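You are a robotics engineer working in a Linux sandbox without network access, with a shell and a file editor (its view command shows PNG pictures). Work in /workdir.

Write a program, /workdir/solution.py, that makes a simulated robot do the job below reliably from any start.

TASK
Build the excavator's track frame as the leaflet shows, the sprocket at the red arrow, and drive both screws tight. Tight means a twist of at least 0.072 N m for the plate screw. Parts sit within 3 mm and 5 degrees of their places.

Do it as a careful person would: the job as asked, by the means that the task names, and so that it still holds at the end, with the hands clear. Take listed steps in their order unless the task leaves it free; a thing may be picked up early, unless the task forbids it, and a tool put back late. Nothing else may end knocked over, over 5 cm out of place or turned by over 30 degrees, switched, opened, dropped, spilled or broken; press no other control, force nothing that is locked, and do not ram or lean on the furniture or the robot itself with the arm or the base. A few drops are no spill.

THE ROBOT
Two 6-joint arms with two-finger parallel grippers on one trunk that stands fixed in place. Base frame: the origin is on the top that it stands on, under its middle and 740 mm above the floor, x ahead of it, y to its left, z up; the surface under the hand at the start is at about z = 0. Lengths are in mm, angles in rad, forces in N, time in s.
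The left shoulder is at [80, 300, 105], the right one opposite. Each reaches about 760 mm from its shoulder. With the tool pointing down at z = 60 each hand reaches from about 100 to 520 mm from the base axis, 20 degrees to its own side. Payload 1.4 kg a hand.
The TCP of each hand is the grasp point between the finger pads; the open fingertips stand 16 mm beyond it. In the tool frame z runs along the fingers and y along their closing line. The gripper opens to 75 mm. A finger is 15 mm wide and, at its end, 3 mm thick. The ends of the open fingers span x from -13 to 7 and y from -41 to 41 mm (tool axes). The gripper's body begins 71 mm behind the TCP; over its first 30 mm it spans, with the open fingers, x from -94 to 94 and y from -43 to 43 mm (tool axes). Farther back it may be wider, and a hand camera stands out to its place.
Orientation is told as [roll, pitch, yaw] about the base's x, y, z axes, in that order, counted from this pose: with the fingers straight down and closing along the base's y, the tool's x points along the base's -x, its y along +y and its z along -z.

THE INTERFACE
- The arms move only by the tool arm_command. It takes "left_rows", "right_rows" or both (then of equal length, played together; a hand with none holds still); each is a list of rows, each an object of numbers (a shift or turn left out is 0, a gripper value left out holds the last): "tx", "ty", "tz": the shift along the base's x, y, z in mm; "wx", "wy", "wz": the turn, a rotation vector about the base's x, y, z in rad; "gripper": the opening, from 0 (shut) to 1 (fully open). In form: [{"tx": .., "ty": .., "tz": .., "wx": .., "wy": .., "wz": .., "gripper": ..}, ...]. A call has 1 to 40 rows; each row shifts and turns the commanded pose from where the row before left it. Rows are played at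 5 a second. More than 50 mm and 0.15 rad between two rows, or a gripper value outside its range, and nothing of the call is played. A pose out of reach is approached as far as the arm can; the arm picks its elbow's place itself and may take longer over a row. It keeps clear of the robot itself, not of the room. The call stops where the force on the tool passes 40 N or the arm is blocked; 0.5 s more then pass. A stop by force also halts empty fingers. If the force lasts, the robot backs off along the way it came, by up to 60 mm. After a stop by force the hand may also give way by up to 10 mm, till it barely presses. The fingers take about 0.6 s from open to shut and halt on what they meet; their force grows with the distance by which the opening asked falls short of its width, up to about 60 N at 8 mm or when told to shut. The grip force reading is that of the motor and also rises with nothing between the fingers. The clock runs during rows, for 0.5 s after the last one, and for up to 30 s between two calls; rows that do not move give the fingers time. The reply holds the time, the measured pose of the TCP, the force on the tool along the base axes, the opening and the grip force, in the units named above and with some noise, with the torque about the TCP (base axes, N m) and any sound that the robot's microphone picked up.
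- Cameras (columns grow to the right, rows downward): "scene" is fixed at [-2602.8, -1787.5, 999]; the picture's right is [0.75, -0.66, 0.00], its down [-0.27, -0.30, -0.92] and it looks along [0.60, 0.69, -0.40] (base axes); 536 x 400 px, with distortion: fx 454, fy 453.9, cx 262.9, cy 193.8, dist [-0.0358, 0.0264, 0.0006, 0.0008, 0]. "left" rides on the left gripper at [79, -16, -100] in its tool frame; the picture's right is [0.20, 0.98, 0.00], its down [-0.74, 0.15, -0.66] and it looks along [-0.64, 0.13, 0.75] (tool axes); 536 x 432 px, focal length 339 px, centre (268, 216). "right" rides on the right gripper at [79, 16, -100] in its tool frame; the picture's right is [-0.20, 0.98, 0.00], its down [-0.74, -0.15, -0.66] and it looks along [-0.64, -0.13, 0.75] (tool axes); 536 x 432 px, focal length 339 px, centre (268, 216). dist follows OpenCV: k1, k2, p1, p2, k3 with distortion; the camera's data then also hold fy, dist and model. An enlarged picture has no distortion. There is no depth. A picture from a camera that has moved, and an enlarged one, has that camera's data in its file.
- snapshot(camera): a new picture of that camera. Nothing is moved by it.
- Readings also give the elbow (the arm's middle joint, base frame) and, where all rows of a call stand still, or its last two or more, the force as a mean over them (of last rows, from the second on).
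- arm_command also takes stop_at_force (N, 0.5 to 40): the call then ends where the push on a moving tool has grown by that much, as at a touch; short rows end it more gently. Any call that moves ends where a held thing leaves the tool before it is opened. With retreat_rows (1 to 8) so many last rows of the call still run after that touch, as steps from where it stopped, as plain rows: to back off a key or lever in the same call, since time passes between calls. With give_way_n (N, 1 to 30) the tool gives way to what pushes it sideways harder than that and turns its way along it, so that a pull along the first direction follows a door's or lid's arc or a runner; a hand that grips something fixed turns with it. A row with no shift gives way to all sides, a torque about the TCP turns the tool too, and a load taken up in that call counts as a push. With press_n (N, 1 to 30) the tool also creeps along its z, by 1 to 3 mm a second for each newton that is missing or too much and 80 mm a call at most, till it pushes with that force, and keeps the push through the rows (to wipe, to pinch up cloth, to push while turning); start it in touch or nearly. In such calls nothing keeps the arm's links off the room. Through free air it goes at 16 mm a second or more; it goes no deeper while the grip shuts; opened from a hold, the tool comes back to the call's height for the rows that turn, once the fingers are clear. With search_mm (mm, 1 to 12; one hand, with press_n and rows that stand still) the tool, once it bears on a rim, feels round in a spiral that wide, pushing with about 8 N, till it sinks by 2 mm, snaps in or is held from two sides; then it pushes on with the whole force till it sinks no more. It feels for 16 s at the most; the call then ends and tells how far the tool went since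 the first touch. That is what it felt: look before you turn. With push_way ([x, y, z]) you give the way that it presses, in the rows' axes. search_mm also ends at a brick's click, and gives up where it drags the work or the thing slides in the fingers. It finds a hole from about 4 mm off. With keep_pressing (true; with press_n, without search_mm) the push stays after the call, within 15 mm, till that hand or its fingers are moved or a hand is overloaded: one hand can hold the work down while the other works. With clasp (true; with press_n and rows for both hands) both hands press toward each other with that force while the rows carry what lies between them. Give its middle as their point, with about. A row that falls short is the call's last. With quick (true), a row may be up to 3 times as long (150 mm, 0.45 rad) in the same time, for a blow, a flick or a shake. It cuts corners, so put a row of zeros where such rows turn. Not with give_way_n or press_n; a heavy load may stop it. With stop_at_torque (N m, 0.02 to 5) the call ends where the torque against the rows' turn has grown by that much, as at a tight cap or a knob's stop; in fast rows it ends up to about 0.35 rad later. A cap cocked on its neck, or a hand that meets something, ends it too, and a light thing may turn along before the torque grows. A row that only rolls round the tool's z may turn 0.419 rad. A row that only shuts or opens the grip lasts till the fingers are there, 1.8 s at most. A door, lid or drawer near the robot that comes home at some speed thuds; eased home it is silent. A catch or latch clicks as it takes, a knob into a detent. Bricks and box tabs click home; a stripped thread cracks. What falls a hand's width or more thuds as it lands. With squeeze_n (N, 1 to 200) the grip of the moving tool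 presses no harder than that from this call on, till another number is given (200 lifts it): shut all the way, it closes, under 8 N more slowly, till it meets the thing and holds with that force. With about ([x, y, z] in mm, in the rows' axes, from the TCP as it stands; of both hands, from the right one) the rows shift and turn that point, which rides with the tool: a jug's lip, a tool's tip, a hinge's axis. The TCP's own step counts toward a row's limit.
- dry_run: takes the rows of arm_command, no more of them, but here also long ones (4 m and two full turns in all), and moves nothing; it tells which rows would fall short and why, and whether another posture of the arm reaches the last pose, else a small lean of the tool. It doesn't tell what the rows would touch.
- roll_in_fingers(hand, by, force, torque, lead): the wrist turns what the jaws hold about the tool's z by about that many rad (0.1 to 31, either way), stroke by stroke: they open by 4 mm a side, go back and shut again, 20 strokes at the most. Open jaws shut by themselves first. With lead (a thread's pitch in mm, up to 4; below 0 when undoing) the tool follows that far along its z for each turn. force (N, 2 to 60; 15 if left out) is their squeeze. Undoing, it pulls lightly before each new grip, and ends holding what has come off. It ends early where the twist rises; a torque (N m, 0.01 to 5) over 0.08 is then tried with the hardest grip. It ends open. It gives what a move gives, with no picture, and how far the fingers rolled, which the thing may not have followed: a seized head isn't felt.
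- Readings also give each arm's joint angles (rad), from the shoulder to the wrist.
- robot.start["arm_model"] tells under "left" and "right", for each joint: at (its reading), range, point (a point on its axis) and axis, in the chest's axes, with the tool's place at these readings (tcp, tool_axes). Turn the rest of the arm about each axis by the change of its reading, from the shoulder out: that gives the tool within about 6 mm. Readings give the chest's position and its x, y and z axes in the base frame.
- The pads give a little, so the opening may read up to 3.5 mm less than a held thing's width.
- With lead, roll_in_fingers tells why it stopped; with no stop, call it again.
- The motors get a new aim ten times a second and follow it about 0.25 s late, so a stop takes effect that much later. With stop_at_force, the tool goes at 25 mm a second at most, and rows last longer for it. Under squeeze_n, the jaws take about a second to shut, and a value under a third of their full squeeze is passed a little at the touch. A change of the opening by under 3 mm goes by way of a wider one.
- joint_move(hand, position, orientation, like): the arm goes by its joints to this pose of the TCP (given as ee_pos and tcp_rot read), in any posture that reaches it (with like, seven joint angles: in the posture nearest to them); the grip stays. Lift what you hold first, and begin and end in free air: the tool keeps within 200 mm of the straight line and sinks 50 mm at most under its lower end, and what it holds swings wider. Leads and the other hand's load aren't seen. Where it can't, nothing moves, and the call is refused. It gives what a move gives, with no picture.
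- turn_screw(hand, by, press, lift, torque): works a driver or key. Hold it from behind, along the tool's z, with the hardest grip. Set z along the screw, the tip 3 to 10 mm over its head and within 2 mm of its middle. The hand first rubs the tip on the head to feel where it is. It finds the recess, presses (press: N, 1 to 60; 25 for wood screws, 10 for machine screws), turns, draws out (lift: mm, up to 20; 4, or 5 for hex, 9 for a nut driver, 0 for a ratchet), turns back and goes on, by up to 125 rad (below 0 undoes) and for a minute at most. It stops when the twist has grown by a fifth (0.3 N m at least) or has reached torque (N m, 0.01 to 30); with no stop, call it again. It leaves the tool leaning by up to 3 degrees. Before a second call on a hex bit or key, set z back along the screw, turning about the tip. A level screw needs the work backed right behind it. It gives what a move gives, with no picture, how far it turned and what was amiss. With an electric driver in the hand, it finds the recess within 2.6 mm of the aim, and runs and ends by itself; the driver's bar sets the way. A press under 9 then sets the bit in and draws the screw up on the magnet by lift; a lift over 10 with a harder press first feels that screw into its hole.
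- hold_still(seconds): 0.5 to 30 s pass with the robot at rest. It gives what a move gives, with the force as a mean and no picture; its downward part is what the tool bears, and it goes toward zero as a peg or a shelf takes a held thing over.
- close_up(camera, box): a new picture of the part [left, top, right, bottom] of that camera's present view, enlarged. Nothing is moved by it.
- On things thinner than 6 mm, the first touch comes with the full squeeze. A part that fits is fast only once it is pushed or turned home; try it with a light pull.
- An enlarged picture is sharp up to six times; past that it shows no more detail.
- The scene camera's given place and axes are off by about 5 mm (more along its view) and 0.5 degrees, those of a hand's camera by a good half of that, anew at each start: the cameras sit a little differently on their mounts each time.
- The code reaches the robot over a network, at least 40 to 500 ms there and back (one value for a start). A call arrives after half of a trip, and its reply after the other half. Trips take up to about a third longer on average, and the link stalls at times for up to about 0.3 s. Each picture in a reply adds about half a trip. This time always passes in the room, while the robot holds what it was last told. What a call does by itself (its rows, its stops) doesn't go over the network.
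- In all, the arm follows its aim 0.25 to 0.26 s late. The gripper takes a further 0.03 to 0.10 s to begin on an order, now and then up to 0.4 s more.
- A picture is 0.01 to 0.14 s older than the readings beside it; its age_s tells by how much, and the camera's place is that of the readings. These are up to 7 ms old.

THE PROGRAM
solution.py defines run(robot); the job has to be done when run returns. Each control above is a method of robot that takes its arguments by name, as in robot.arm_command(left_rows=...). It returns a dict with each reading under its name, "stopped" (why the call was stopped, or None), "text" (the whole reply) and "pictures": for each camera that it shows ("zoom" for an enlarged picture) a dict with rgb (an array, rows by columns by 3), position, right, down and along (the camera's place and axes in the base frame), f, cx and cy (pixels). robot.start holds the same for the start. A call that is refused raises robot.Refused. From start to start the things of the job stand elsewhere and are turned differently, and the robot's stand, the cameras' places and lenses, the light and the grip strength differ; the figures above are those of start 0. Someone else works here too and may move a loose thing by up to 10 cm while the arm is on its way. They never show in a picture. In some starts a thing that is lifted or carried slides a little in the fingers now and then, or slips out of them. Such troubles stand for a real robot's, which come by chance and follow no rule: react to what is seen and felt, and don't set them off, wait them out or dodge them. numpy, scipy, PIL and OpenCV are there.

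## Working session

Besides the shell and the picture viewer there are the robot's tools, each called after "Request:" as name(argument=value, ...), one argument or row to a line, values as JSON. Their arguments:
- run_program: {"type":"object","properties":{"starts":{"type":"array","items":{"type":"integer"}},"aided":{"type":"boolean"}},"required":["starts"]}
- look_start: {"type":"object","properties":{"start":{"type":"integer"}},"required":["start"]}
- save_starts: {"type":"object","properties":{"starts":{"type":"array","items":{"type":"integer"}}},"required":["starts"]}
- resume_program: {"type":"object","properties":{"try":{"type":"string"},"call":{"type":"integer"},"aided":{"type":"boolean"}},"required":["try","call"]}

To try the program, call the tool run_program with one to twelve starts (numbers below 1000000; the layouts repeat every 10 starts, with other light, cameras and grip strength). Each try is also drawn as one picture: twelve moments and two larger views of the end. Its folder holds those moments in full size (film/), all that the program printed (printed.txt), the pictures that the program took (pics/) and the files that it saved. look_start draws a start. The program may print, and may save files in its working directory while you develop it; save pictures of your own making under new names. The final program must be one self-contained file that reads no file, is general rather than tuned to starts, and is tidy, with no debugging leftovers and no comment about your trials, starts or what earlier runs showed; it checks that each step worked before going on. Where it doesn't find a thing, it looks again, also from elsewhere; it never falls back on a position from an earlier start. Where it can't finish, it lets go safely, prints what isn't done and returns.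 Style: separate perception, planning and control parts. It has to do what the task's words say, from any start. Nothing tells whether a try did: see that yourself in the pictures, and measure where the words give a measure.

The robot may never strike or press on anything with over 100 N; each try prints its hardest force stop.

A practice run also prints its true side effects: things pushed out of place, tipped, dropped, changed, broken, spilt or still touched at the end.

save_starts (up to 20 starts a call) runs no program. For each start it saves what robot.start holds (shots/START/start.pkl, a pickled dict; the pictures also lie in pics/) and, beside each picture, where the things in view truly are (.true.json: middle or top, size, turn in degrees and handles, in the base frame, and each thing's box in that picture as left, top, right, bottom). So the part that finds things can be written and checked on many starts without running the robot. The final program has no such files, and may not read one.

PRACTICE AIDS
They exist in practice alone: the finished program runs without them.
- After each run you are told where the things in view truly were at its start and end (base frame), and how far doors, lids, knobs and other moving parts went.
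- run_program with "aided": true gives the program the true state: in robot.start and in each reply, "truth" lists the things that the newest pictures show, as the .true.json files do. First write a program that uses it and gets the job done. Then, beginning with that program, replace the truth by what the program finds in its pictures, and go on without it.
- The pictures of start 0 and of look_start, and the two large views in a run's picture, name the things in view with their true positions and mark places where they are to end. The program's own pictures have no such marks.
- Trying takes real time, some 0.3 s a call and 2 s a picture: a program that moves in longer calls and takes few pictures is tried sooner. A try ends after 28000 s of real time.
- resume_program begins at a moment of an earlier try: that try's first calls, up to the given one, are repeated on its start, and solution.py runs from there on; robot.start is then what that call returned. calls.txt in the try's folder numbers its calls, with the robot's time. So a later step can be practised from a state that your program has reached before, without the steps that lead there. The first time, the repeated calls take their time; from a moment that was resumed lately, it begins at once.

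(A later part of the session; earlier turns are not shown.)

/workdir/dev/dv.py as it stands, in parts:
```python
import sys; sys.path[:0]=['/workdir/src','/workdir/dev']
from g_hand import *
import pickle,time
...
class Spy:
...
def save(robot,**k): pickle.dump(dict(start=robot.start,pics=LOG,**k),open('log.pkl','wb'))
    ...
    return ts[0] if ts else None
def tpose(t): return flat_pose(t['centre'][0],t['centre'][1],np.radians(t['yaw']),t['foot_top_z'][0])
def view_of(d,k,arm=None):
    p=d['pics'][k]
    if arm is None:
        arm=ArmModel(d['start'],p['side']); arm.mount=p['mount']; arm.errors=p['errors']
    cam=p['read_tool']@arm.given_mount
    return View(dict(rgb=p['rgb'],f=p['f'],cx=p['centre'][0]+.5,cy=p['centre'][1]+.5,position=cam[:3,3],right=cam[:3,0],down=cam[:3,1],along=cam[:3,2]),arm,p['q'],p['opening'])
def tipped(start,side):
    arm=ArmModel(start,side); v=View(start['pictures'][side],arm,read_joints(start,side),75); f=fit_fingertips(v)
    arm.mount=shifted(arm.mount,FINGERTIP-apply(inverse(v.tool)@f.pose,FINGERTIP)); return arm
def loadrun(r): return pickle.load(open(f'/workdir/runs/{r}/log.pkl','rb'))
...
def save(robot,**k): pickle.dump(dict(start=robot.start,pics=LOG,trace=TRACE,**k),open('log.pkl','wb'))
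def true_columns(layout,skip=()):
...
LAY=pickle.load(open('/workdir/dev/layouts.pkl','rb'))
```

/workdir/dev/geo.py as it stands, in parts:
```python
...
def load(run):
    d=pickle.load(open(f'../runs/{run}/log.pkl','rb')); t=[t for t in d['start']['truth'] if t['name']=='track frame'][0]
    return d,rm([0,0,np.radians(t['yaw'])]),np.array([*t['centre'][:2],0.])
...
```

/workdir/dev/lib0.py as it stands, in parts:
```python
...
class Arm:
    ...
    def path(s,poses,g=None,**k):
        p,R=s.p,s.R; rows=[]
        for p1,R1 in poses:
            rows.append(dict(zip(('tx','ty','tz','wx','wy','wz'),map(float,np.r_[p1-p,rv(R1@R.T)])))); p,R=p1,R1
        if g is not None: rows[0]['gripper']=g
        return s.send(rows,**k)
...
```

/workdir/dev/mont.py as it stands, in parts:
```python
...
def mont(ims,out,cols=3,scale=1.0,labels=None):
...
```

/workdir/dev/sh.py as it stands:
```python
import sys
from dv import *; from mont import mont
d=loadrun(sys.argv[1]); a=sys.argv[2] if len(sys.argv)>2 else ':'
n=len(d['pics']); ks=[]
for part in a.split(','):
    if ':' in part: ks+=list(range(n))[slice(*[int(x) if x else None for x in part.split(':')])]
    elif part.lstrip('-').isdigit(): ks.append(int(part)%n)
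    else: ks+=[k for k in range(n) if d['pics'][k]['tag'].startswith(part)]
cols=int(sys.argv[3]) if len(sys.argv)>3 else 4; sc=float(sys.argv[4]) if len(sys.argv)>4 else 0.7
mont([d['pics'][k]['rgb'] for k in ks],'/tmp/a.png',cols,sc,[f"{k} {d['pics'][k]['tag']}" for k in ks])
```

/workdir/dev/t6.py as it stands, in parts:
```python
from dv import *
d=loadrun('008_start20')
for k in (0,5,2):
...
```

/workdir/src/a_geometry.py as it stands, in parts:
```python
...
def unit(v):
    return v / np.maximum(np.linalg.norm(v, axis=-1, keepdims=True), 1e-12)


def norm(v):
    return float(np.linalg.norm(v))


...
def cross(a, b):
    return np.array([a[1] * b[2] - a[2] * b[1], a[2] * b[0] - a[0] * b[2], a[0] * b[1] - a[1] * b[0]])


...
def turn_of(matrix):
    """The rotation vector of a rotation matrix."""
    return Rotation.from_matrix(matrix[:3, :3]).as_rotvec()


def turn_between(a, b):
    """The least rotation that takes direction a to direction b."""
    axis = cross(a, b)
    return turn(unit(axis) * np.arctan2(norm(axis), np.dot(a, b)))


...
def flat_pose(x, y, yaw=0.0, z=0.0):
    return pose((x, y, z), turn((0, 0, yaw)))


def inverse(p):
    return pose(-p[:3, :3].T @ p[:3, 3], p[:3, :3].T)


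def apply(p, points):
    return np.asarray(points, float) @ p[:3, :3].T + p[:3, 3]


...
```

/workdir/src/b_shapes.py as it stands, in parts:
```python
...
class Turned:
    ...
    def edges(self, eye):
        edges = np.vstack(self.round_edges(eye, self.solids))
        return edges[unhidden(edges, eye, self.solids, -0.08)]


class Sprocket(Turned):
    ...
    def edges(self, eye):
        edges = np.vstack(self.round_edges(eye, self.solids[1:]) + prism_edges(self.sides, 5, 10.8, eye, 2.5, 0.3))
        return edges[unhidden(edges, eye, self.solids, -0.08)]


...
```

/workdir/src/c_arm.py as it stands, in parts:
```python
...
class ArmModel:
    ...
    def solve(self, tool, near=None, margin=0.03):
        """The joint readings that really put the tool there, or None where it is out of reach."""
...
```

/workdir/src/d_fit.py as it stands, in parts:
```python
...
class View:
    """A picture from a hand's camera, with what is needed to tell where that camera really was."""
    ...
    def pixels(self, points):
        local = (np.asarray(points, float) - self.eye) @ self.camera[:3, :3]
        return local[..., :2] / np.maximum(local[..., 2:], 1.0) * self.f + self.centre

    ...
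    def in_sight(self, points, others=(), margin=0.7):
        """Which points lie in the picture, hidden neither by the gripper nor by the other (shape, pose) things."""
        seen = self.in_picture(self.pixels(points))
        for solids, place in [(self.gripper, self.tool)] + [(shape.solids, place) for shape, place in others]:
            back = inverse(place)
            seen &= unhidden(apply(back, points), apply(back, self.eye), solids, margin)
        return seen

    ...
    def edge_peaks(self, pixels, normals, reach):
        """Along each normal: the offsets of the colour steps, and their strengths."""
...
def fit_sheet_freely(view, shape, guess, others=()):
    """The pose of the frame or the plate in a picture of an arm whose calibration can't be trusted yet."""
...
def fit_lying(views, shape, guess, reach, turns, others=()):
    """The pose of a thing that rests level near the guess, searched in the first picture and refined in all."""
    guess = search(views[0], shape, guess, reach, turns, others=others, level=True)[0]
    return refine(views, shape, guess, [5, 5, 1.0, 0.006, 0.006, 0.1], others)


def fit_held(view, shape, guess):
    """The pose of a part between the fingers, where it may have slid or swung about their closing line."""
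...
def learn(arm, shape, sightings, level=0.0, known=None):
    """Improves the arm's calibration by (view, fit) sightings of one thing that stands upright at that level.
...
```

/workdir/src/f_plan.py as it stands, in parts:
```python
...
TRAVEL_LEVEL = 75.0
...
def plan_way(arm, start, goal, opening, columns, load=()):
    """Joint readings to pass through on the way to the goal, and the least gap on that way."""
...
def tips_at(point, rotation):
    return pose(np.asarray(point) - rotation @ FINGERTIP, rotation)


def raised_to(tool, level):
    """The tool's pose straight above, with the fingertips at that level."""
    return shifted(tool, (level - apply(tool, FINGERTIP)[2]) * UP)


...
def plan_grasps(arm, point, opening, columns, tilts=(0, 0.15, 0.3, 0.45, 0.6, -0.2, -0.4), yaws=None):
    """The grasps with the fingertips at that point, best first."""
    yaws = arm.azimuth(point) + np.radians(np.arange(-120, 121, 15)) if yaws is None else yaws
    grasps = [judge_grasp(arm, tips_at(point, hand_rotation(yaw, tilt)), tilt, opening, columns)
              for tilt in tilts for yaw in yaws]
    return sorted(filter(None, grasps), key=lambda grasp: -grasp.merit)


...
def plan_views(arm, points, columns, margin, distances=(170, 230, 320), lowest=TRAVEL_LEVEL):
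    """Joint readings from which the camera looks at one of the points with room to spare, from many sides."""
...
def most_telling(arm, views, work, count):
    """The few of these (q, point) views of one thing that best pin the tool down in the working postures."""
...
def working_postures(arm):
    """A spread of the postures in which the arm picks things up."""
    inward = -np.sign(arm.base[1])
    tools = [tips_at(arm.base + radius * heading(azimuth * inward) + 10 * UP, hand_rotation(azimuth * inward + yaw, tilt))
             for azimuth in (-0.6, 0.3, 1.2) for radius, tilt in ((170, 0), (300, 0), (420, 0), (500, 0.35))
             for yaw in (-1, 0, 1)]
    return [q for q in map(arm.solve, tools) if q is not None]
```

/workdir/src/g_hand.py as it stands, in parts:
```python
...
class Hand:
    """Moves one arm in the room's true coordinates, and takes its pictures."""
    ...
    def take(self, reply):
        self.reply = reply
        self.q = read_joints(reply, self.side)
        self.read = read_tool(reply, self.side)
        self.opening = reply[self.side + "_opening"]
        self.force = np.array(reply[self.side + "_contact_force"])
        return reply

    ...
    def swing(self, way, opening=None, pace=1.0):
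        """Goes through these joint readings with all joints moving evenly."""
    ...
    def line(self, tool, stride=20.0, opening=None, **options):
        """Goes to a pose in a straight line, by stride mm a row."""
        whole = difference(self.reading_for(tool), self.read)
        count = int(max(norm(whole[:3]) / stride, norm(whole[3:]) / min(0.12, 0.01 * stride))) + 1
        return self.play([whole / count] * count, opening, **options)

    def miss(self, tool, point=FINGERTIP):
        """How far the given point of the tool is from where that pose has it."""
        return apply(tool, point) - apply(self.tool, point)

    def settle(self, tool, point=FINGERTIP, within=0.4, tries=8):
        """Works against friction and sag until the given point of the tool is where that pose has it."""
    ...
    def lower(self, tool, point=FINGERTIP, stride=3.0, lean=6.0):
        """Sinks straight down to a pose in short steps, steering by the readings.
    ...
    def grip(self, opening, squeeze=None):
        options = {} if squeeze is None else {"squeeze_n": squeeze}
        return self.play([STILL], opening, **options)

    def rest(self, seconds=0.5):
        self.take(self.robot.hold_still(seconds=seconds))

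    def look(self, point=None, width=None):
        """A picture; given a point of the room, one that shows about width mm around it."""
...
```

```bash
cd /workdir/src; cat > h_job.py <<'E'
from g_hand import *
# ======================================================================================================
# The job
# ======================================================================================================


class Setback(Exception):
    """A step did not work out."""


@dataclass(eq=False)
class Thing:
    shape: object
    pose: np.ndarray


@dataclass
class Seat:
    """Where on the frame a part belongs, and how high the pin is that it goes over."""
    shape: Turned
    at: tuple
    level: float
    entry: float

    @property
    def pose(self):
        return flat_pose(*self.at, z=self.level)


SEATS = ([Seat(BUSH, at, SHEET, AXLE_TOP) for at in AXLES]
         + [Seat(shape, at, SHEET + FLANGE, AXLE_TOP) for shape, at in zip((SPROCKET, IDLER), AXLES)]
         + [Seat(TRACK_ROLLER, at, SHEET, PIN_TOP) for at in TRACK_PINS]
         + [Seat(CARRIER_ROLLER, at, SHEET, PIN_TOP) for at in CARRIER_PINS])


def upright(part, point, axis=UP):
    """The part's pose with its foot at the point, turned as little as possible to stand along the axis."""
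    return pose(point, turn_between(part[:3, 2], axis) @ part[:3, :3])


class Job:
    def __init__(self, robot):
        self.right, self.left = Hand(robot, "right"), Hand(robot, "left")
        self.frame = self.plate = None
        self.loose, self.filled = [], []
        self.fixed = np.zeros((0, 4))

    def mounted(self):
        return [(seat.shape, self.frame @ seat.pose) for seat in self.filled]

    def columns(self, without=None):
        """All that stands on the table as upright columns, except for the one at the given point."""
        things = [(thing.shape, thing.pose) for thing in self.loose] + self.mounted()
        columns = [(*place[:2, 3], shape.radius, place[2, 3] + shape.height) for shape, place in things]
        columns += [(*apply(self.frame, (pin.x, pin.y, 0))[:2], pin.radius, pin.top + 2) for pin in FRAME.solids]
        columns = np.array(columns)
        if without is not None:
            columns = columns[np.linalg.norm(columns[:, :2] - without[:2], axis=1) > 3]
        return np.vstack([columns, self.fixed])

    def travel(self, hand, q, opening=None, load=()):
        way, gap = plan_way(hand.arm, hand.q, q, hand.opening if opening is None else opening, self.columns(), load)
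        print('   way', len(way), round(gap))
        if stopped := hand.swing(way, opening):
            raise Setback(stopped)

    def calibrate(self, hand, shape, place, count, margin, known=None):
        points = [apply(place, (x, 0, 5)) for x in (0, -50, 50, 20, -20)]
        views = plan_views(hand.arm, points, self.columns(), margin)
        sightings = []
        for q, point in most_telling(hand.arm, views, working_postures(hand.arm), count):
            self.travel(hand, q, 0)
            hand.rest()
            view = hand.look(point, 240)
            fit = fit_sheet_freely(view, shape, place)
            if fit.share > 0.7:
                sightings.append((view, fit))
        place, unexplained = learn(hand.arm, shape, sightings, place[2, 3], known)
        print('calib', len(views), unexplained, place[:3, 3], np.degrees(hand.arm.errors[:21]), hand.arm.errors[21:27])
        return place

    def pick(self, hand, thing):
        shape = thing.shape
        opening = shape.grip_width + 14
        point = apply(thing.pose, UP * shape.grip_level)
        grasp = plan_grasps(hand.arm, point, opening, self.columns(point))[0]
        rotation = grasp.tool[:3, :3]
        self.travel(hand, hand.arm.solve(raised_to(grasp.tool, TRAVEL_LEVEL)), opening)
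        for height, reach in ((45, 20), (6, 4)):
            above = raised_to(tips_at(point, rotation), thing.pose[2, 3] + shape.height + height)
            hand.line(above, 12)
            hand.settle(above, within=0.4 if height < 10 else 3)
            view = hand.look(point, 2 * (shape.radius + reach) + 25)
            fit = fit_lying([view], shape, thing.pose, reach, shape.turns)
            print('   seen', shape.name, fit.pose[:3, 3], round(fit.share, 2), 'tilt', grasp.tilt, 'gap', round(grasp.gap))
            thing.pose = upright(fit.pose, fit.pose[:3, 3])
            point = apply(thing.pose, UP * shape.grip_level)
        hand.lower(tips_at(point, rotation))
        print('   miss', hand.miss(tips_at(point, rotation)))
        held = inverse(hand.tool) @ thing.pose
        held[1, 3] = 0
        hand.grip(0, 30)
        print('   opening', hand.opening, hand.reply[hand.side + '_grasp_force'])
        self.loose.remove(thing)
        hand.line(raised_to(hand.tool, TRAVEL_LEVEL), 10)
        return held, grasp.tilt

    def mount(self, hand, seat, held, tilt):
        shape = seat.shape
        opening = shape.grip_width + 8
        point = apply(self.frame, (*seat.at, seat.level + shape.grip_level))
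        grasp = plan_grasps(hand.arm, point, opening, self.columns(point), (tilt,))[0]
        self.travel(hand, hand.arm.solve(raised_to(grasp.tool, TRAVEL_LEVEL)))
        tool = grasp.tool

        def aim(level):
            return upright(tool @ held, apply(self.frame, (*seat.at, level)), self.frame[:3, 2]) @ inverse(held)

        for height in (14, 3):
            target = aim(seat.entry + height)
            hand.line(target, 8)
            hand.settle(target, held[:3, 3], within=0.4 if height < 10 else 1.5)
            close = hand.look(apply(hand.tool @ held, UP * shape.height / 3), 2 * shape.radius + 36)
            fit = fit_held(close, shape, close.tool @ held)
            print('   held', apply(inverse(held) @ inverse(close.tool), fit.pose[:3, 3]), np.degrees(turn_of(inverse(close.tool) @ fit.pose @ inverse(held))), round(fit.share, 2))
            held = inverse(close.tool) @ fit.pose
            others = self.mounted() + [(shape, fit.pose)]
            fit = fit_lying([hand.look(), close], FRAME, self.frame, 8, np.radians([-1.5, 0, 1.5]), others)
            print('   frame', fit.pose[:3, 3], np.degrees(turn_of(fit.pose)), round(fit.share, 2), fit.count, 'off', apply(inverse(fit.pose), apply(hand.tool, held[:3, 3])) - (*seat.at, seat.entry))
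            self.frame = fit.pose
        hand.settle(aim(seat.entry + 2), held[:3, 3])
        left = hand.lower(aim(seat.entry - 5), held[:3, 3], 2.0)
        if left < 1:
            left = hand.lower(aim(seat.level + 0.5), held[:3, 3], 5.0)
        print('   left', left, hand.miss(aim(seat.level), held[:3, 3]))
        hand.grip(opening)
        hand.line(raised_to(hand.tool, 55), 8)
        self.filled.append(seat)
        hand.look(point, 90)
        hand.line(raised_to(hand.tool, TRAVEL_LEVEL))
E
cd ..; sed -i 's/^from g_hand import \*/from h_job import */' dev/dv.py; cat >> dev/dv.py <<'E'
SH={s.name:s for s in (BUSH,TRACK_ROLLER,CARRIER_ROLLER,IDLER,SPROCKET,SCREW)}
def aided_job(robot,k):
    J=Job(robot); L=LAY[k]
    for h in (J.left,J.right): h.arm=tipped(robot.start,h.side)
    J.frame=tpose([t for t in L if t['name']=='track frame'][0]); J.plate=tpose([t for t in L if t['name']=='side plate'][0])
    parts=[t for t in L if t['name'] in SH]; J.loose=[Thing(SH[t['name']],tpose(t)) for t in parts]; J.fixed=true_columns(L,parts)
    return J
def checkpoint(J,name):
    robot=J.right.robot; J.right.robot=J.left.robot=None; r=(J.right.reply,J.left.reply); J.right.reply=J.left.reply=None
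    pickle.dump((J,robot.start),open(f'ck_{name}.pkl','wb')); J.right.robot=J.left.robot=robot; J.right.reply,J.left.reply=r; print('checkpoint',name,robot.n)
def restore(robot,path):
    J,start=pickle.load(open('/workdir/runs/'+path,'rb')); now=robot.start; robot.start=start
    for h in (J.left,J.right): h.robot=robot; h.take(now)
    for t in J.loose+J.filled: t.shape=SH[t.shape.name]
    return J
E
cat > solution.py <<'E'
import sys; sys.path.insert(0,'/workdir/dev')
from dv import *
def run(robot):
    robot=Spy(robot); J=aided_job(robot,0); H=J.right
    try:
        J.frame=J.calibrate(H,FRAME,J.frame,8,40); J.plate=J.calibrate(H,PLATE,J.plate,5,25); checkpoint(J,'cal')
        for seat in SEATS[:6]+SEATS[8:9]:
            thing=min((t for t in J.loose if t.shape is seat.shape),key=lambda t:t.pose[1,3])
            J.mount(H,seat,*J.pick(H,thing))
        checkpoint(J,'parts')
    finally: save(robot)
E
```

```text
(no output)
```

Request:
run_program(
  starts=[20],
  aided=true,
)

```text
start 20: the program crashed; ended at 7 s after 3 calls; force stops 0; side effects: none; picture: runs/012_start20/film.png
truly, at the start (base frame, mm): track frame middle [248.0, -177.0, 18.0], turned -95.0 degrees; idler wheel middle [312.0, -535.0, 10.0], turned -172.0 degrees; side plate middle [435.0, -186.0, 16.0], turned -93.0 degrees; plate screw middle [510.0, -309.0, 8.0], turned 112.0 degrees; plate screw middle [495.0, -361.0, 8.0], turned 136.0 degrees; screw block middle [430.0, -395.0, 10.0], turned -90.0 degrees; plate rest middle [435.0, -186.0, 7.0], turned -93.0 degrees; track frame leaflet middle [638.0, -263.0, 133.0], turned -92.0 degrees; electric cross screwdriver middle [470.0, -529.0, 159.0], turned -93.0 degrees; electric cross screwdriver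 shaft middle [470.0, -529.0, 55.0], turned to -0.0 degrees (shut 0.0, open 360.0); tool block middle [468.0, -571.0, 35.0], turned -93.0 degrees; box of track bolts middle [700.0, 283.0, 29.0], turned -89.0 degrees; cross screwdriver middle [466.0, -612.0, 101.0], turned -93.0 degrees; box of shims middle [708.0, 147.0, 25.0], turned -88.0 degrees
truly, at the end (base frame, mm): track frame middle [248.0, -177.0, 18.0], turned -95.0 degrees; axle bush middle [339.0, -205.0, 12.0], turned -176.0 degrees; axle bush middle [353.0, -136.0, 12.0], turned -30.0 degrees; drive sprocket middle [347.0, -49.0, 10.0], turned -14.0 degrees; idler wheel middle [312.0, -535.0, 10.0], turned -172.0 degrees; carrier roller middle [69.0, 151.0, 12.0], turned 89.0 degrees; side plate middle [435.0, -186.0, 16.0], turned -93.0 degrees; plate rest middle [435.0, -186.0, 7.0], turned -93.0 degrees; screw block middle [430.0, -395.0, 10.0], turned -90.0 degrees; box of track bolts middle [700.0, 283.0, 29.0], turned -89.0 degrees; electric cross screwdriver middle [470.0, -529.0, 159.0], turned -93.0 degrees; box of shims middle [708.0, 147.0, 25.0], turned -88.0 degrees; track frame leaflet middle [638.0, -263.0, 133.0], turned -92.0 degrees; tool block middle [468.0, -571.0, 35.0], turned -93.0 degrees; cross screwdriver middle [466.0, -612.0, 101.0], turned -93.0 degrees
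truly, parts that move: electric cross screwdriver shaft turns from 0 (shut) to 360 (open) degrees: -0 at the start, -0 to -0 on the way, -0 at the end
   way 1 51
Traceback (most recent call last):
  File "solution.py", line 6, in run
    J.frame=J.calibrate(H,FRAME,J.frame,8,40); J.plate=J.calibrate(H,PLATE,J.plate,5,25); checkpoint(J,'cal')
            ~~~~~~~~~~~^^^^^^^^^^^^^^^^^^^^^^
  File "/workdir/src/h_job.py", line 74, in calibrate
    view = hand.look(point, 240)
  File "/workdir/dev/dv.py", line 8, in look
    v=_look(self,point,width); tag=tag or sys._getframe(1).f_code.co_name; LOG.append(dict(tag=tag,side=self.side,rgb=v.rgb,f=v.f,centre=v.centre,read_tool=v.reading,q=self.q.copy(),opening=v.opening,errors=self.arm.errors.copy(),mount=self.arm.mount,truth=getattr(self.robot,'truth',None),t=self.reply['time'])); return v
  File "/workdir/src/g_hand.py", line 117, in look
    self.take(reply)
    ~~~~~~~~~^^^^^^^
  File "/workdir/dev/dv.py", line 14, in take
    return _take(self,reply)
  File "/workdir/src/g_hand.py", line 21, in take
    self.q = read_joints(reply, self.side)
             ~~~~~~~~~~~^^^^^^^^^^^^^^^^^^
  File "/workdir/src/c_arm.py", line 16, in read_joints
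    return np.array(reply[side + "_joint angles"])[JOINTS]
                    ~~~~~^^^^^^^^^^^^^^^^^^^^^^^^
KeyError: 'right_joint angles'
```

```bash
cd /workdir; python - <<'E'
s=open('src/g_hand.py').read()
s=s.replace('''        self.take(reply)
        return View(reply["pictures"][camera], self.arm, self.q, self.opening)
''','''        view = View(reply["pictures"][camera], self.arm, self.q, self.opening)
        self.read = view.reading
        return view
''')
open('src/g_hand.py','w').write(s)
E
```

```text
(no output)
```

Request:
run_program(
  starts=[20],
  aided=true,
)

```text
start 20: the program ran to its end; ended at 462 s after 426 calls; force stops 0; side effects: none; picture: runs/013_start20/film.png
truly, at the start (base frame, mm): track frame middle [248.0, -177.0, 18.0], turned -95.0 degrees; idler wheel middle [312.0, -535.0, 10.0], turned -172.0 degrees; side plate middle [435.0, -186.0, 16.0], turned -93.0 degrees; plate screw middle [510.0, -309.0, 8.0], turned 112.0 degrees; plate screw middle [495.0, -361.0, 8.0], turned 136.0 degrees; screw block middle [430.0, -395.0, 10.0], turned -90.0 degrees; plate rest middle [435.0, -186.0, 7.0], turned -93.0 degrees; track frame leaflet middle [638.0, -263.0, 133.0], turned -92.0 degrees; electric cross screwdriver middle [470.0, -529.0, 159.0], turned -93.0 degrees; electric cross screwdriver shaft middle [470.0, -529.0, 55.0], turned to -0.0 degrees (shut 0.0, open 360.0); tool block middle [468.0, -571.0, 35.0], turned -93.0 degrees; box of track bolts middle [700.0, 283.0, 29.0], turned -89.0 degrees; cross screwdriver middle [466.0, -612.0, 101.0], turned -93.0 degrees; box of shims middle [708.0, 147.0, 25.0], turned -88.0 degrees
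truly, at the end (base frame, mm): track frame middle [248.0, -177.0, 18.0], turned -95.0 degrees; axle bush middle [257.0, -56.0, 17.0], turned -153.0 degrees; axle bush middle [235.0, -299.0, 17.0], turned -55.0 degrees; drive sprocket middle [258.0, -55.0, 18.0], turned -2.0 degrees; idler wheel middle [235.0, -298.0, 18.0], turned -113.0 degrees; track roller middle [233.0, -107.0, 17.0], turned 3.0 degrees; track roller middle [229.0, -153.0, 17.0], turned -80.0 degrees; carrier roller middle [275.0, -109.0, 17.0], turned 42.0 degrees; side plate middle [435.0, -186.0, 16.0], turned -93.0 degrees; plate rest middle [435.0, -186.0, 7.0], turned -93.0 degrees; box of track bolts middle [700.0, 283.0, 29.0], turned -89.0 degrees; screw block middle [430.0, -395.0, 10.0], turned -90.0 degrees; box of shims middle [708.0, 147.0, 25.0], turned -88.0 degrees; track frame leaflet middle [638.0, -263.0, 133.0], turned -92.0 degrees
truly, parts that move: electric cross screwdriver shaft turns from 0 (shut) to 360 (open) degrees: -0 at the start, -0 to -0 on the way, -0 at the end; way bar (green end pushed in: it drives in; red: o slides from -5 (shut) to 5 (open) mm: 5 at the start, 5 to 5 on the way, 5 at the end
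 held [ 0.85  0.96 -0.35] [-0.21 -0.01 -0.12] 0.94
   frame [ 254.41 -177.74    0.18] [  0.06  -0.33 -95.81] 0.9 163 off [-0.77  0.51 13.79]
   held [ 0.03  0.02 -0.04] [-0.04 -0.01 -0.05] 0.92
   frame [ 254.43 -177.86    0.43] [ -0.03  -0.51 -95.78] 0.9 171 off [ 0.22 -0.09  3.97]
   left 16.686603734592286 [  1.92   0.7  -18.38]
   way 2 18
   seen idler wheel [ 318.17 -535.71   -0.81] 0.83 tilt 0 gap 25
   seen idler wheel [ 316.87 -537.04   -0.37] 0.91 tilt 0 gap 25
   miss [ 0.58 -0.13  0.81]
   opening 51.6 25.6
   way 1 23
   held [ 0.81 -0.63 -1.3 ] [ 0.09  0.24 -0.83] 0.9
   frame [ 254.56 -177.86    0.09] [  0.1   -0.26 -95.31] 0.95 170 off [-0.38 -2.69 13.24]
   held [-0.01  0.02 -0.03] [-0.01 -0.04 -0.02] 0.9
   frame [ 255.48 -178.36    0.15] [  0.16  -0.01 -95.6 ] 0.98 154 off [ 0.04 -0.64  3.4 ]
   left 0.1587707348185674 [-0.55 -0.49 -0.66]
   way 1 41
   seen track roller [ 315.38 -373.71   -0.69] 0.87 tilt 0 gap 33
   seen track roller [ 315.42 -373.17   -0.75] 0.87 tilt 0 gap 33
   miss [-0.22  0.58 -0.38]
   opening 23.2 26.7
   way 1 43
   held [0.63 0.75 0.57] [ 0.06 -0.55  1.02] 0.89
   frame [ 255.18 -177.17    0.13] [  0.16   0.08 -95.35] 0.93 154 off [ 0.36  1.09 14.68]
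   held [-0.05 -0.05  0.17] [-0.02 -0.07 -0.02] 0.94
   frame [ 254.53 -177.16   -0.18] [  0.15   0.1  -95.48] 0.93 136 off [0.65 0.16 3.55]
   left 0.3423827888909088 [ 0.16 -0.35 -0.84]
   way 1 43
   seen track roller [ 182.7  -330.72   -1.37] 0.86 tilt 0 gap 18
   seen track roller [ 182.82 -330.4    -1.45] 0.89 tilt 0 gap 18
   miss [0.02 0.35 0.11]
   opening 22.7 26.1
   way 1 44
   held [0.35 0.42 1.12] [ 0.   -0.65  0.03] 0.89
   frame [ 255.56 -177.58   -0.1 ] [  0.13  -0.07 -95.52] 0.93 252 off [ 0.13  0.13 14.54]
   held [-0.02 -0.02  0.05] [-0.02  0.02  0.01] 0.93
   frame [ 255.37 -177.76   -0.09] [  0.14   0.06 -95.59] 0.93 238 off [-0.14  0.21  3.02]
   left -0.01953949729354676 [-0.22 -0.22 -0.48]
   way 1 44
   seen carrier roller [ 303.73 -439.36   -0.45] 0.87 tilt 0 gap 44
   seen carrier roller [ 303.97 -439.31   -0.12] 0.96 tilt 0 gap 44
   miss [1.16 0.14 0.39]
   opening 14.6 26.3
   way 1 45
   held [-0.12 -0.1  -0.62] [-0.05 -0.38 -0.62] 0.96
   frame [ 254.69 -176.66   -0.06] [  0.14  -0.15 -95.42] 0.9 283 off [ 0.99  0.96 13.13]
   held [-0.    0.01  0.01] [-0.01  0.03  0.01] 0.97
   frame [ 254.85 -177.16   -0.49] [  0.02  -0.22 -95.41] 0.9 258 off [-1.38 -0.85  4.15]
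   left 0.3937869345705103 [-0.07  0.15 -0.89]
checkpoint parts 426
```

```bash
cd /workdir/dev; head -22 ../runs/013_start20/printed.txt | grep -v way | cut -c1-330; python -c "
from dv import *
d=loadrun('013_start20'); T=d['trace']
k=[i for i,t in enumerate(T) if t['by']=='grip'][5]
for t in T[k-16:k+1]: print(t['by'],t['cmd'][:3],t['did'][:3],np.degrees(t['did'][3:]),t['tip'],t['F'])
print([(k,p['tag'][:3]) for k,p in enumerate(d['pics'])][13:36])
"; python sh.py 013_start20 14,17,18,19,28,31,33,38,45,59,60,61 4 0.7
```

```text
calib 44 [0.32 0.22 0.2  0.9  0.9  0.63 0.64 0.76] [ 255.01 -177.91    0.  ] [ 0.02  0.77  0.32 -2.59  1.21  3.17  0.    0.05  0.06  0.27  0.77 -0.14  0.    0.    0.    0.05  0.05 -0.04 -0.   -1.6   0.  ] [ 0.   -0.    0.12  0.31  0.03 -1.01]
calib 61 [0.27 0.66 0.92 0.56 0.47] [ 441.17 -186.56   14.  ] [ 0.07  0.72  0.62 -2.73  1.17  3.14  0.    0.04  0.04  0.26  0.88 -0.19  0.    0.    0.    0.08  0.03 -0.05 -0.02 -1.67  0.  ] [ 0.   -0.    0.3   0.18 -0.18 -1.16]
checkpoint cal 39
   seen axle bush [ 345.78 -205.84   -0.76] 0.88 tilt 0 gap 33
   seen axle bush [ 346.23 -206.52   -0.88] 0.9 tilt 0 gap 33
   miss [ 0.84 -0.73  2.31]
   opening 11.1 26.2
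settle [0.43 0.38 1.46] [ 0.41 -0.07  0.72] [ 0.    0.01 -0.  ] [263.66 -57.23  50.43] [-0.1  0.8 -3.2]
settle [0.08 0.34 0.68] [ 0.12 -0.1   0.69] [ 0.16  0.01 -0.11] [263.77 -57.28  51.13] [ 0.2  0.8 -3.4]
settle [0.02 0.4  0.26] [0.39 1.44 1.23] [ 0.13 -0.09  0.11] [264.19 -55.81  52.35] [ 4.3  5.5 -0.7]
settle [-0.22 -0.44 -0.46] [-0.11 -0.42 -0.12] [-0.01 -0.01  0.  ] [264.08 -56.23  52.24] [ 3.1  3.  -0.7]
settle [-0.16 -0.2  -0.4 ] [0. 0. 0.] [0. 0. 0.] [264.08 -56.23  52.24] [ 3.5  2.8 -0.8]
settle [ 0.08  0.21 -1.19] [ 0.26  0.12 -1.01] [-0.07  0.17  0.07] [263.74 -56.72  51.45] [ 0.6  0.5 -2.6]
settle [-0.06  0.09 -0.56] [ 0.51  0.31 -0.39] [ 0.18 -0.13  0.01] [264.29 -56.36  51.06] [ 1.8  2.2 -0.7]
settle [-0.36 -0.09 -0.32] [-0.82 -0.1  -0.53] [-0.25  0.04  0.11] [263.45 -56.53  50.53] [-2.  -3.1  0.2]
lower [ 0.13  0.05 -2.  ] [-0.08  0.42 -1.13] [-0.13  0.11 -0.07] [263.34 -56.14  49.4 ] [-1.3 -3.2 -1.8]
lower [ 0.2  -0.23 -2.  ] [ 0.31  0.35 -1.19] [ 0.04 -0.04  0.06] [263.66 -55.79  48.21] [ 0.5 -0.3  0.6]
lower [-0.01 -0.51 -2.  ] [-0.17 -0.23 -2.41] [-0.04  0.04 -0.  ] [263.48 -56.03  45.79] [-2.5 -2.7 -0.5]
lower [ 0.13 -0.37 -1.84] [ 0.74 -0.82 -2.85] [ 0.12  0.05 -0.23] [264.21 -56.82  42.95] [2.  2.4 0.4]
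lower [-0.43  0.41 -5.  ] [-0.16 -0.79 -3.48] [ 0.01 -0.   -0.11] [264.05 -57.6   39.47] [3.9 6.4 6.6]
lower [-0.29  0.9  -5.  ] [-0.92 -0.41 -1.19] [ 0.09 -0.06  0.11] [263.15 -57.98  38.28] [ 2.4  4.  13. ]
lower [ 0.34  1.18 -5.  ] [-1.81  0.16 -1.61] [ 0.09 -0.08  0.18] [261.36 -57.8   36.67] [ 2.4  1.5 22.7]
lower [0.  0.  4.8] [0.58 0.32 1.2 ] [-0.09  0.07 -0.  ] [261.92 -57.5   37.87] [ 1.4  2.1 12.9]
grip [0. 0. 0.] [-0.14  1.16 -3.62] [-0.15 -0.17  0.23] [261.84 -56.38  34.25] [-0.9 -0.8  1.6]
[(13, 'pic'), (14, 'pic'), (15, 'mou'), (16, 'mou'), (17, 'mou'), (18, 'mou'), (19, 'mou'), (20, 'pic'), (21, 'pic'), (22, 'mou'), (23, 'mou'), (24, 'mou'), (25, 'mou'), (26, 'mou'), (27, 'pic'), (28, 'pic'), (29, 'mou'), (30, 'mou'), (31, 'mou'), (32, 'mou'), (33, 'mou'), (34, 'pic'), (35, 'pic')]
```

View /tmp/a.png

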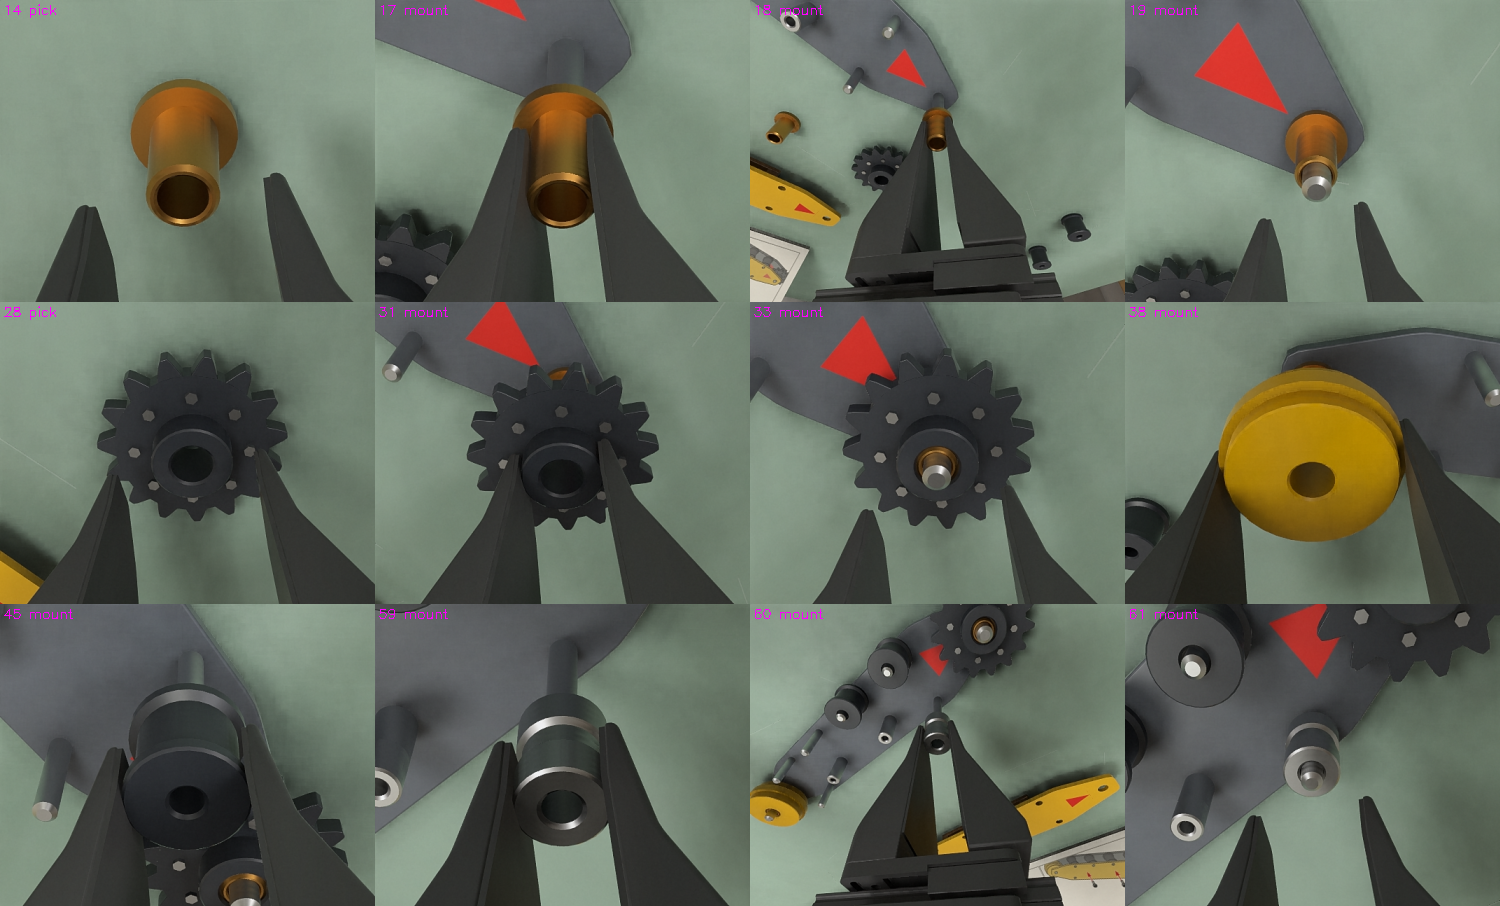

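```bash
cd /workdir/dev; cat > t7.py <<'E'
from dv import *; from mont import mont
d=loadrun('013_start20'); print([(t['name'][:6],t['foot_top_z']) for t in d['pics'][60]['truth'] if 'size' in t])
d=loadrun('008_start20'); arm=tipped(d['start'],'right'); F=d['F']
S=[(v,fit_sheet_freely(v,FRAME,F)) for v in (view_of(d,k,arm) for k in list(range(8))+list(range(30,42)))]
# offsets of feature groups, free pose per view
groups={'near':lambda e,eye:(e[:,2]==0),'axle':lambda e,eye:e[:,2]==34,'pin':lambda e,eye:e[:,2]==31,'post':lambda e,eye:e[:,2]==27.4,'thread':lambda e,eye:e[:,2]==27.9}
A=[];b=[];n=len(S)
for i,(v,f) in enumerate(S):
    P=f.pose; e=FRAME.edges(apply(inverse(P),v.eye)); e=e[v.in_sight(apply(P,e[:,:3]))]; pts=apply(P,e[:,:3]); px=v.pixels(pts); nr=unit(v.pixels(pts+.1*e[:,3:]@P[:3,:3].T)-px)[:,::-1]*(1,-1)
    off,st=v.edge_peaks(px,nr,3); c=np.arange(len(px)),(np.sqrt(np.minimum(st,10))*np.exp(-off**2/4)).argmax(1); ok=st[c]>1
    dd=lambda q:((v.pixels(pts+.01*q)-px)*nr).sum(1)/.01
    J=np.zeros((len(px),11+6*n)); out=np.cross(e[:,3:],UP)@P[:3,:3].T
    for j,g in enumerate(groups.values()): J[:,2*j]=dd(UP)*g(e,0); J[:,2*j+1]=dd(out)*g(e,0)
    J[:,1]=dd(out)*(e[:,2]<=4)*(abs(e[:,1])>27)
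    for a in range(3): J[:,11+6*i+a]=dd(np.eye(3)[a]); J[:,14+6*i+a]=dd(np.cross(np.eye(3)[a],pts-P[:3,3]))/100
    A.append(J[ok]); b.append(off[c][ok])
A=np.vstack(A); b=np.concatenate(b); x=np.zeros(A.shape[1])
for _ in range(8): W=1/(1+((b-A@x)/.6)**2)**2; x=np.linalg.solve(A.T@(A*W[:,None])+1e-2*np.eye(len(x)),A.T@(W*b))
print(dict(zip(groups,x[:10].reshape(-1,2).round(2).tolist())))
d=loadrun('013_start20'); ims=[]
for k,c in ((19,(275,255)),(61,(85,335)),(61,(100,90)),(45,(65,290)),(38,(330,70))):
    ims.append(cv2.resize(cv2.getRectSubPix((255*(d['pics'][k]['rgb']/255.)**.7).astype(np.uint8),(90,90),c),None,fx=3.4,fy=3.4,interpolation=cv2.INTER_CUBIC))
mont(ims,'/tmp/a.png',5)
E
python t7.py
```

```text
[('track ', [0.0, 36.0]), ('axle b', [5.0, 28.0]), ('axle b', [5.0, 28.0]), ('drive ', [8.0, 28.0]), ('idler ', [8.0, 28.0]), ('track ', [5.0, 28.0]), ('track ', [5.0, 28.0]), ('carrie', [37.0, 60.0]), ('side p', [14.0, 18.0]), ('plate ', [0.0, 14.0]), ('box of', [0.0, 58.0]), ('screw ', [0.0, 19.0]), ('box of', [0.0, 50.0]), ('track ', [0.0, 265.0])]
{'near': [0.03, -0.05], 'axle': [-0.0, 0.03], 'pin': [0.2, 0.16], 'post': [0.39, 0.07], 'thread': [-0.18, -0.03]}
```

View /tmp/a.png

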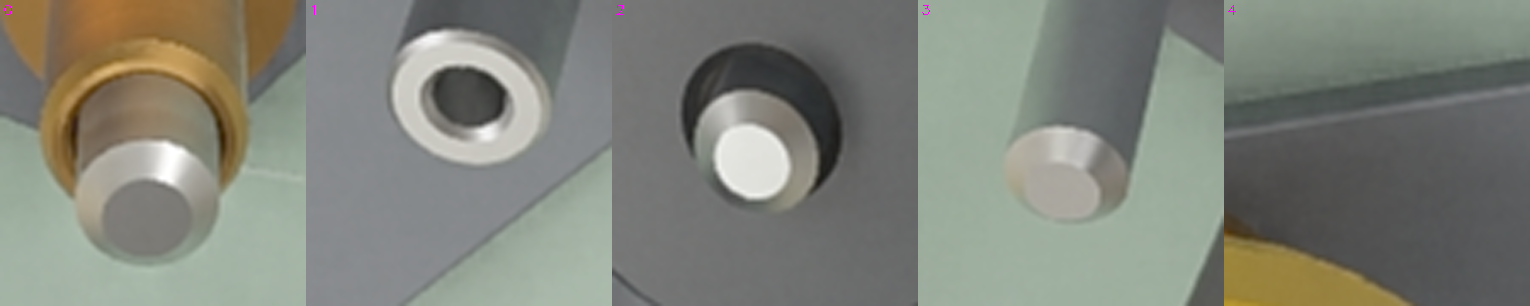

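```bash
cd /workdir/dev; python - <<'E'
s=open('t7.py').read()
s=s[s.index("d=loadrun('008"):s.index("d=loadrun('013_start20'); ims")]
s=s.replace("'near':lambda e,eye:(e[:,2]==0),","'far':lambda e,eye:(e[:,2]==4)&~((e[:,0]<-83)&(e[:,0]>-112)&(abs(e[:,1]+2)<10.5)),'arrow':lambda e,eye:(e[:,2]==4)&((e[:,0]<-83)&(e[:,0]>-112)&(abs(e[:,1]+2)<10.5)),'near':lambda e,eye:(e[:,2]==0),")
s=s.replace("11+6*","15+6*").replace("14+6*","18+6*").replace("    J[:,1]=dd(out)*(e[:,2]<=4)*(abs(e[:,1])>27)\n","    J[:,12]=0\n").replace("x[:10]","x[:14]")
s=s.replace("J=np.zeros((len(px),15+6*n))","J=np.zeros((len(px),15+6*n))").replace("    J[:,12]=0\n","    J[:,10]=0\n")
exec("from dv import *\n"+s)
E
```

```text
{'far': [-0.48, -0.02], 'arrow': [-0.23, 0.01], 'near': [-0.41, -0.04], 'axle': [-0.42, 0.03], 'pin': [-0.18, 0.16], 'post': [0.0, 0.07], 'thread': [-0.56, -0.03]}
```

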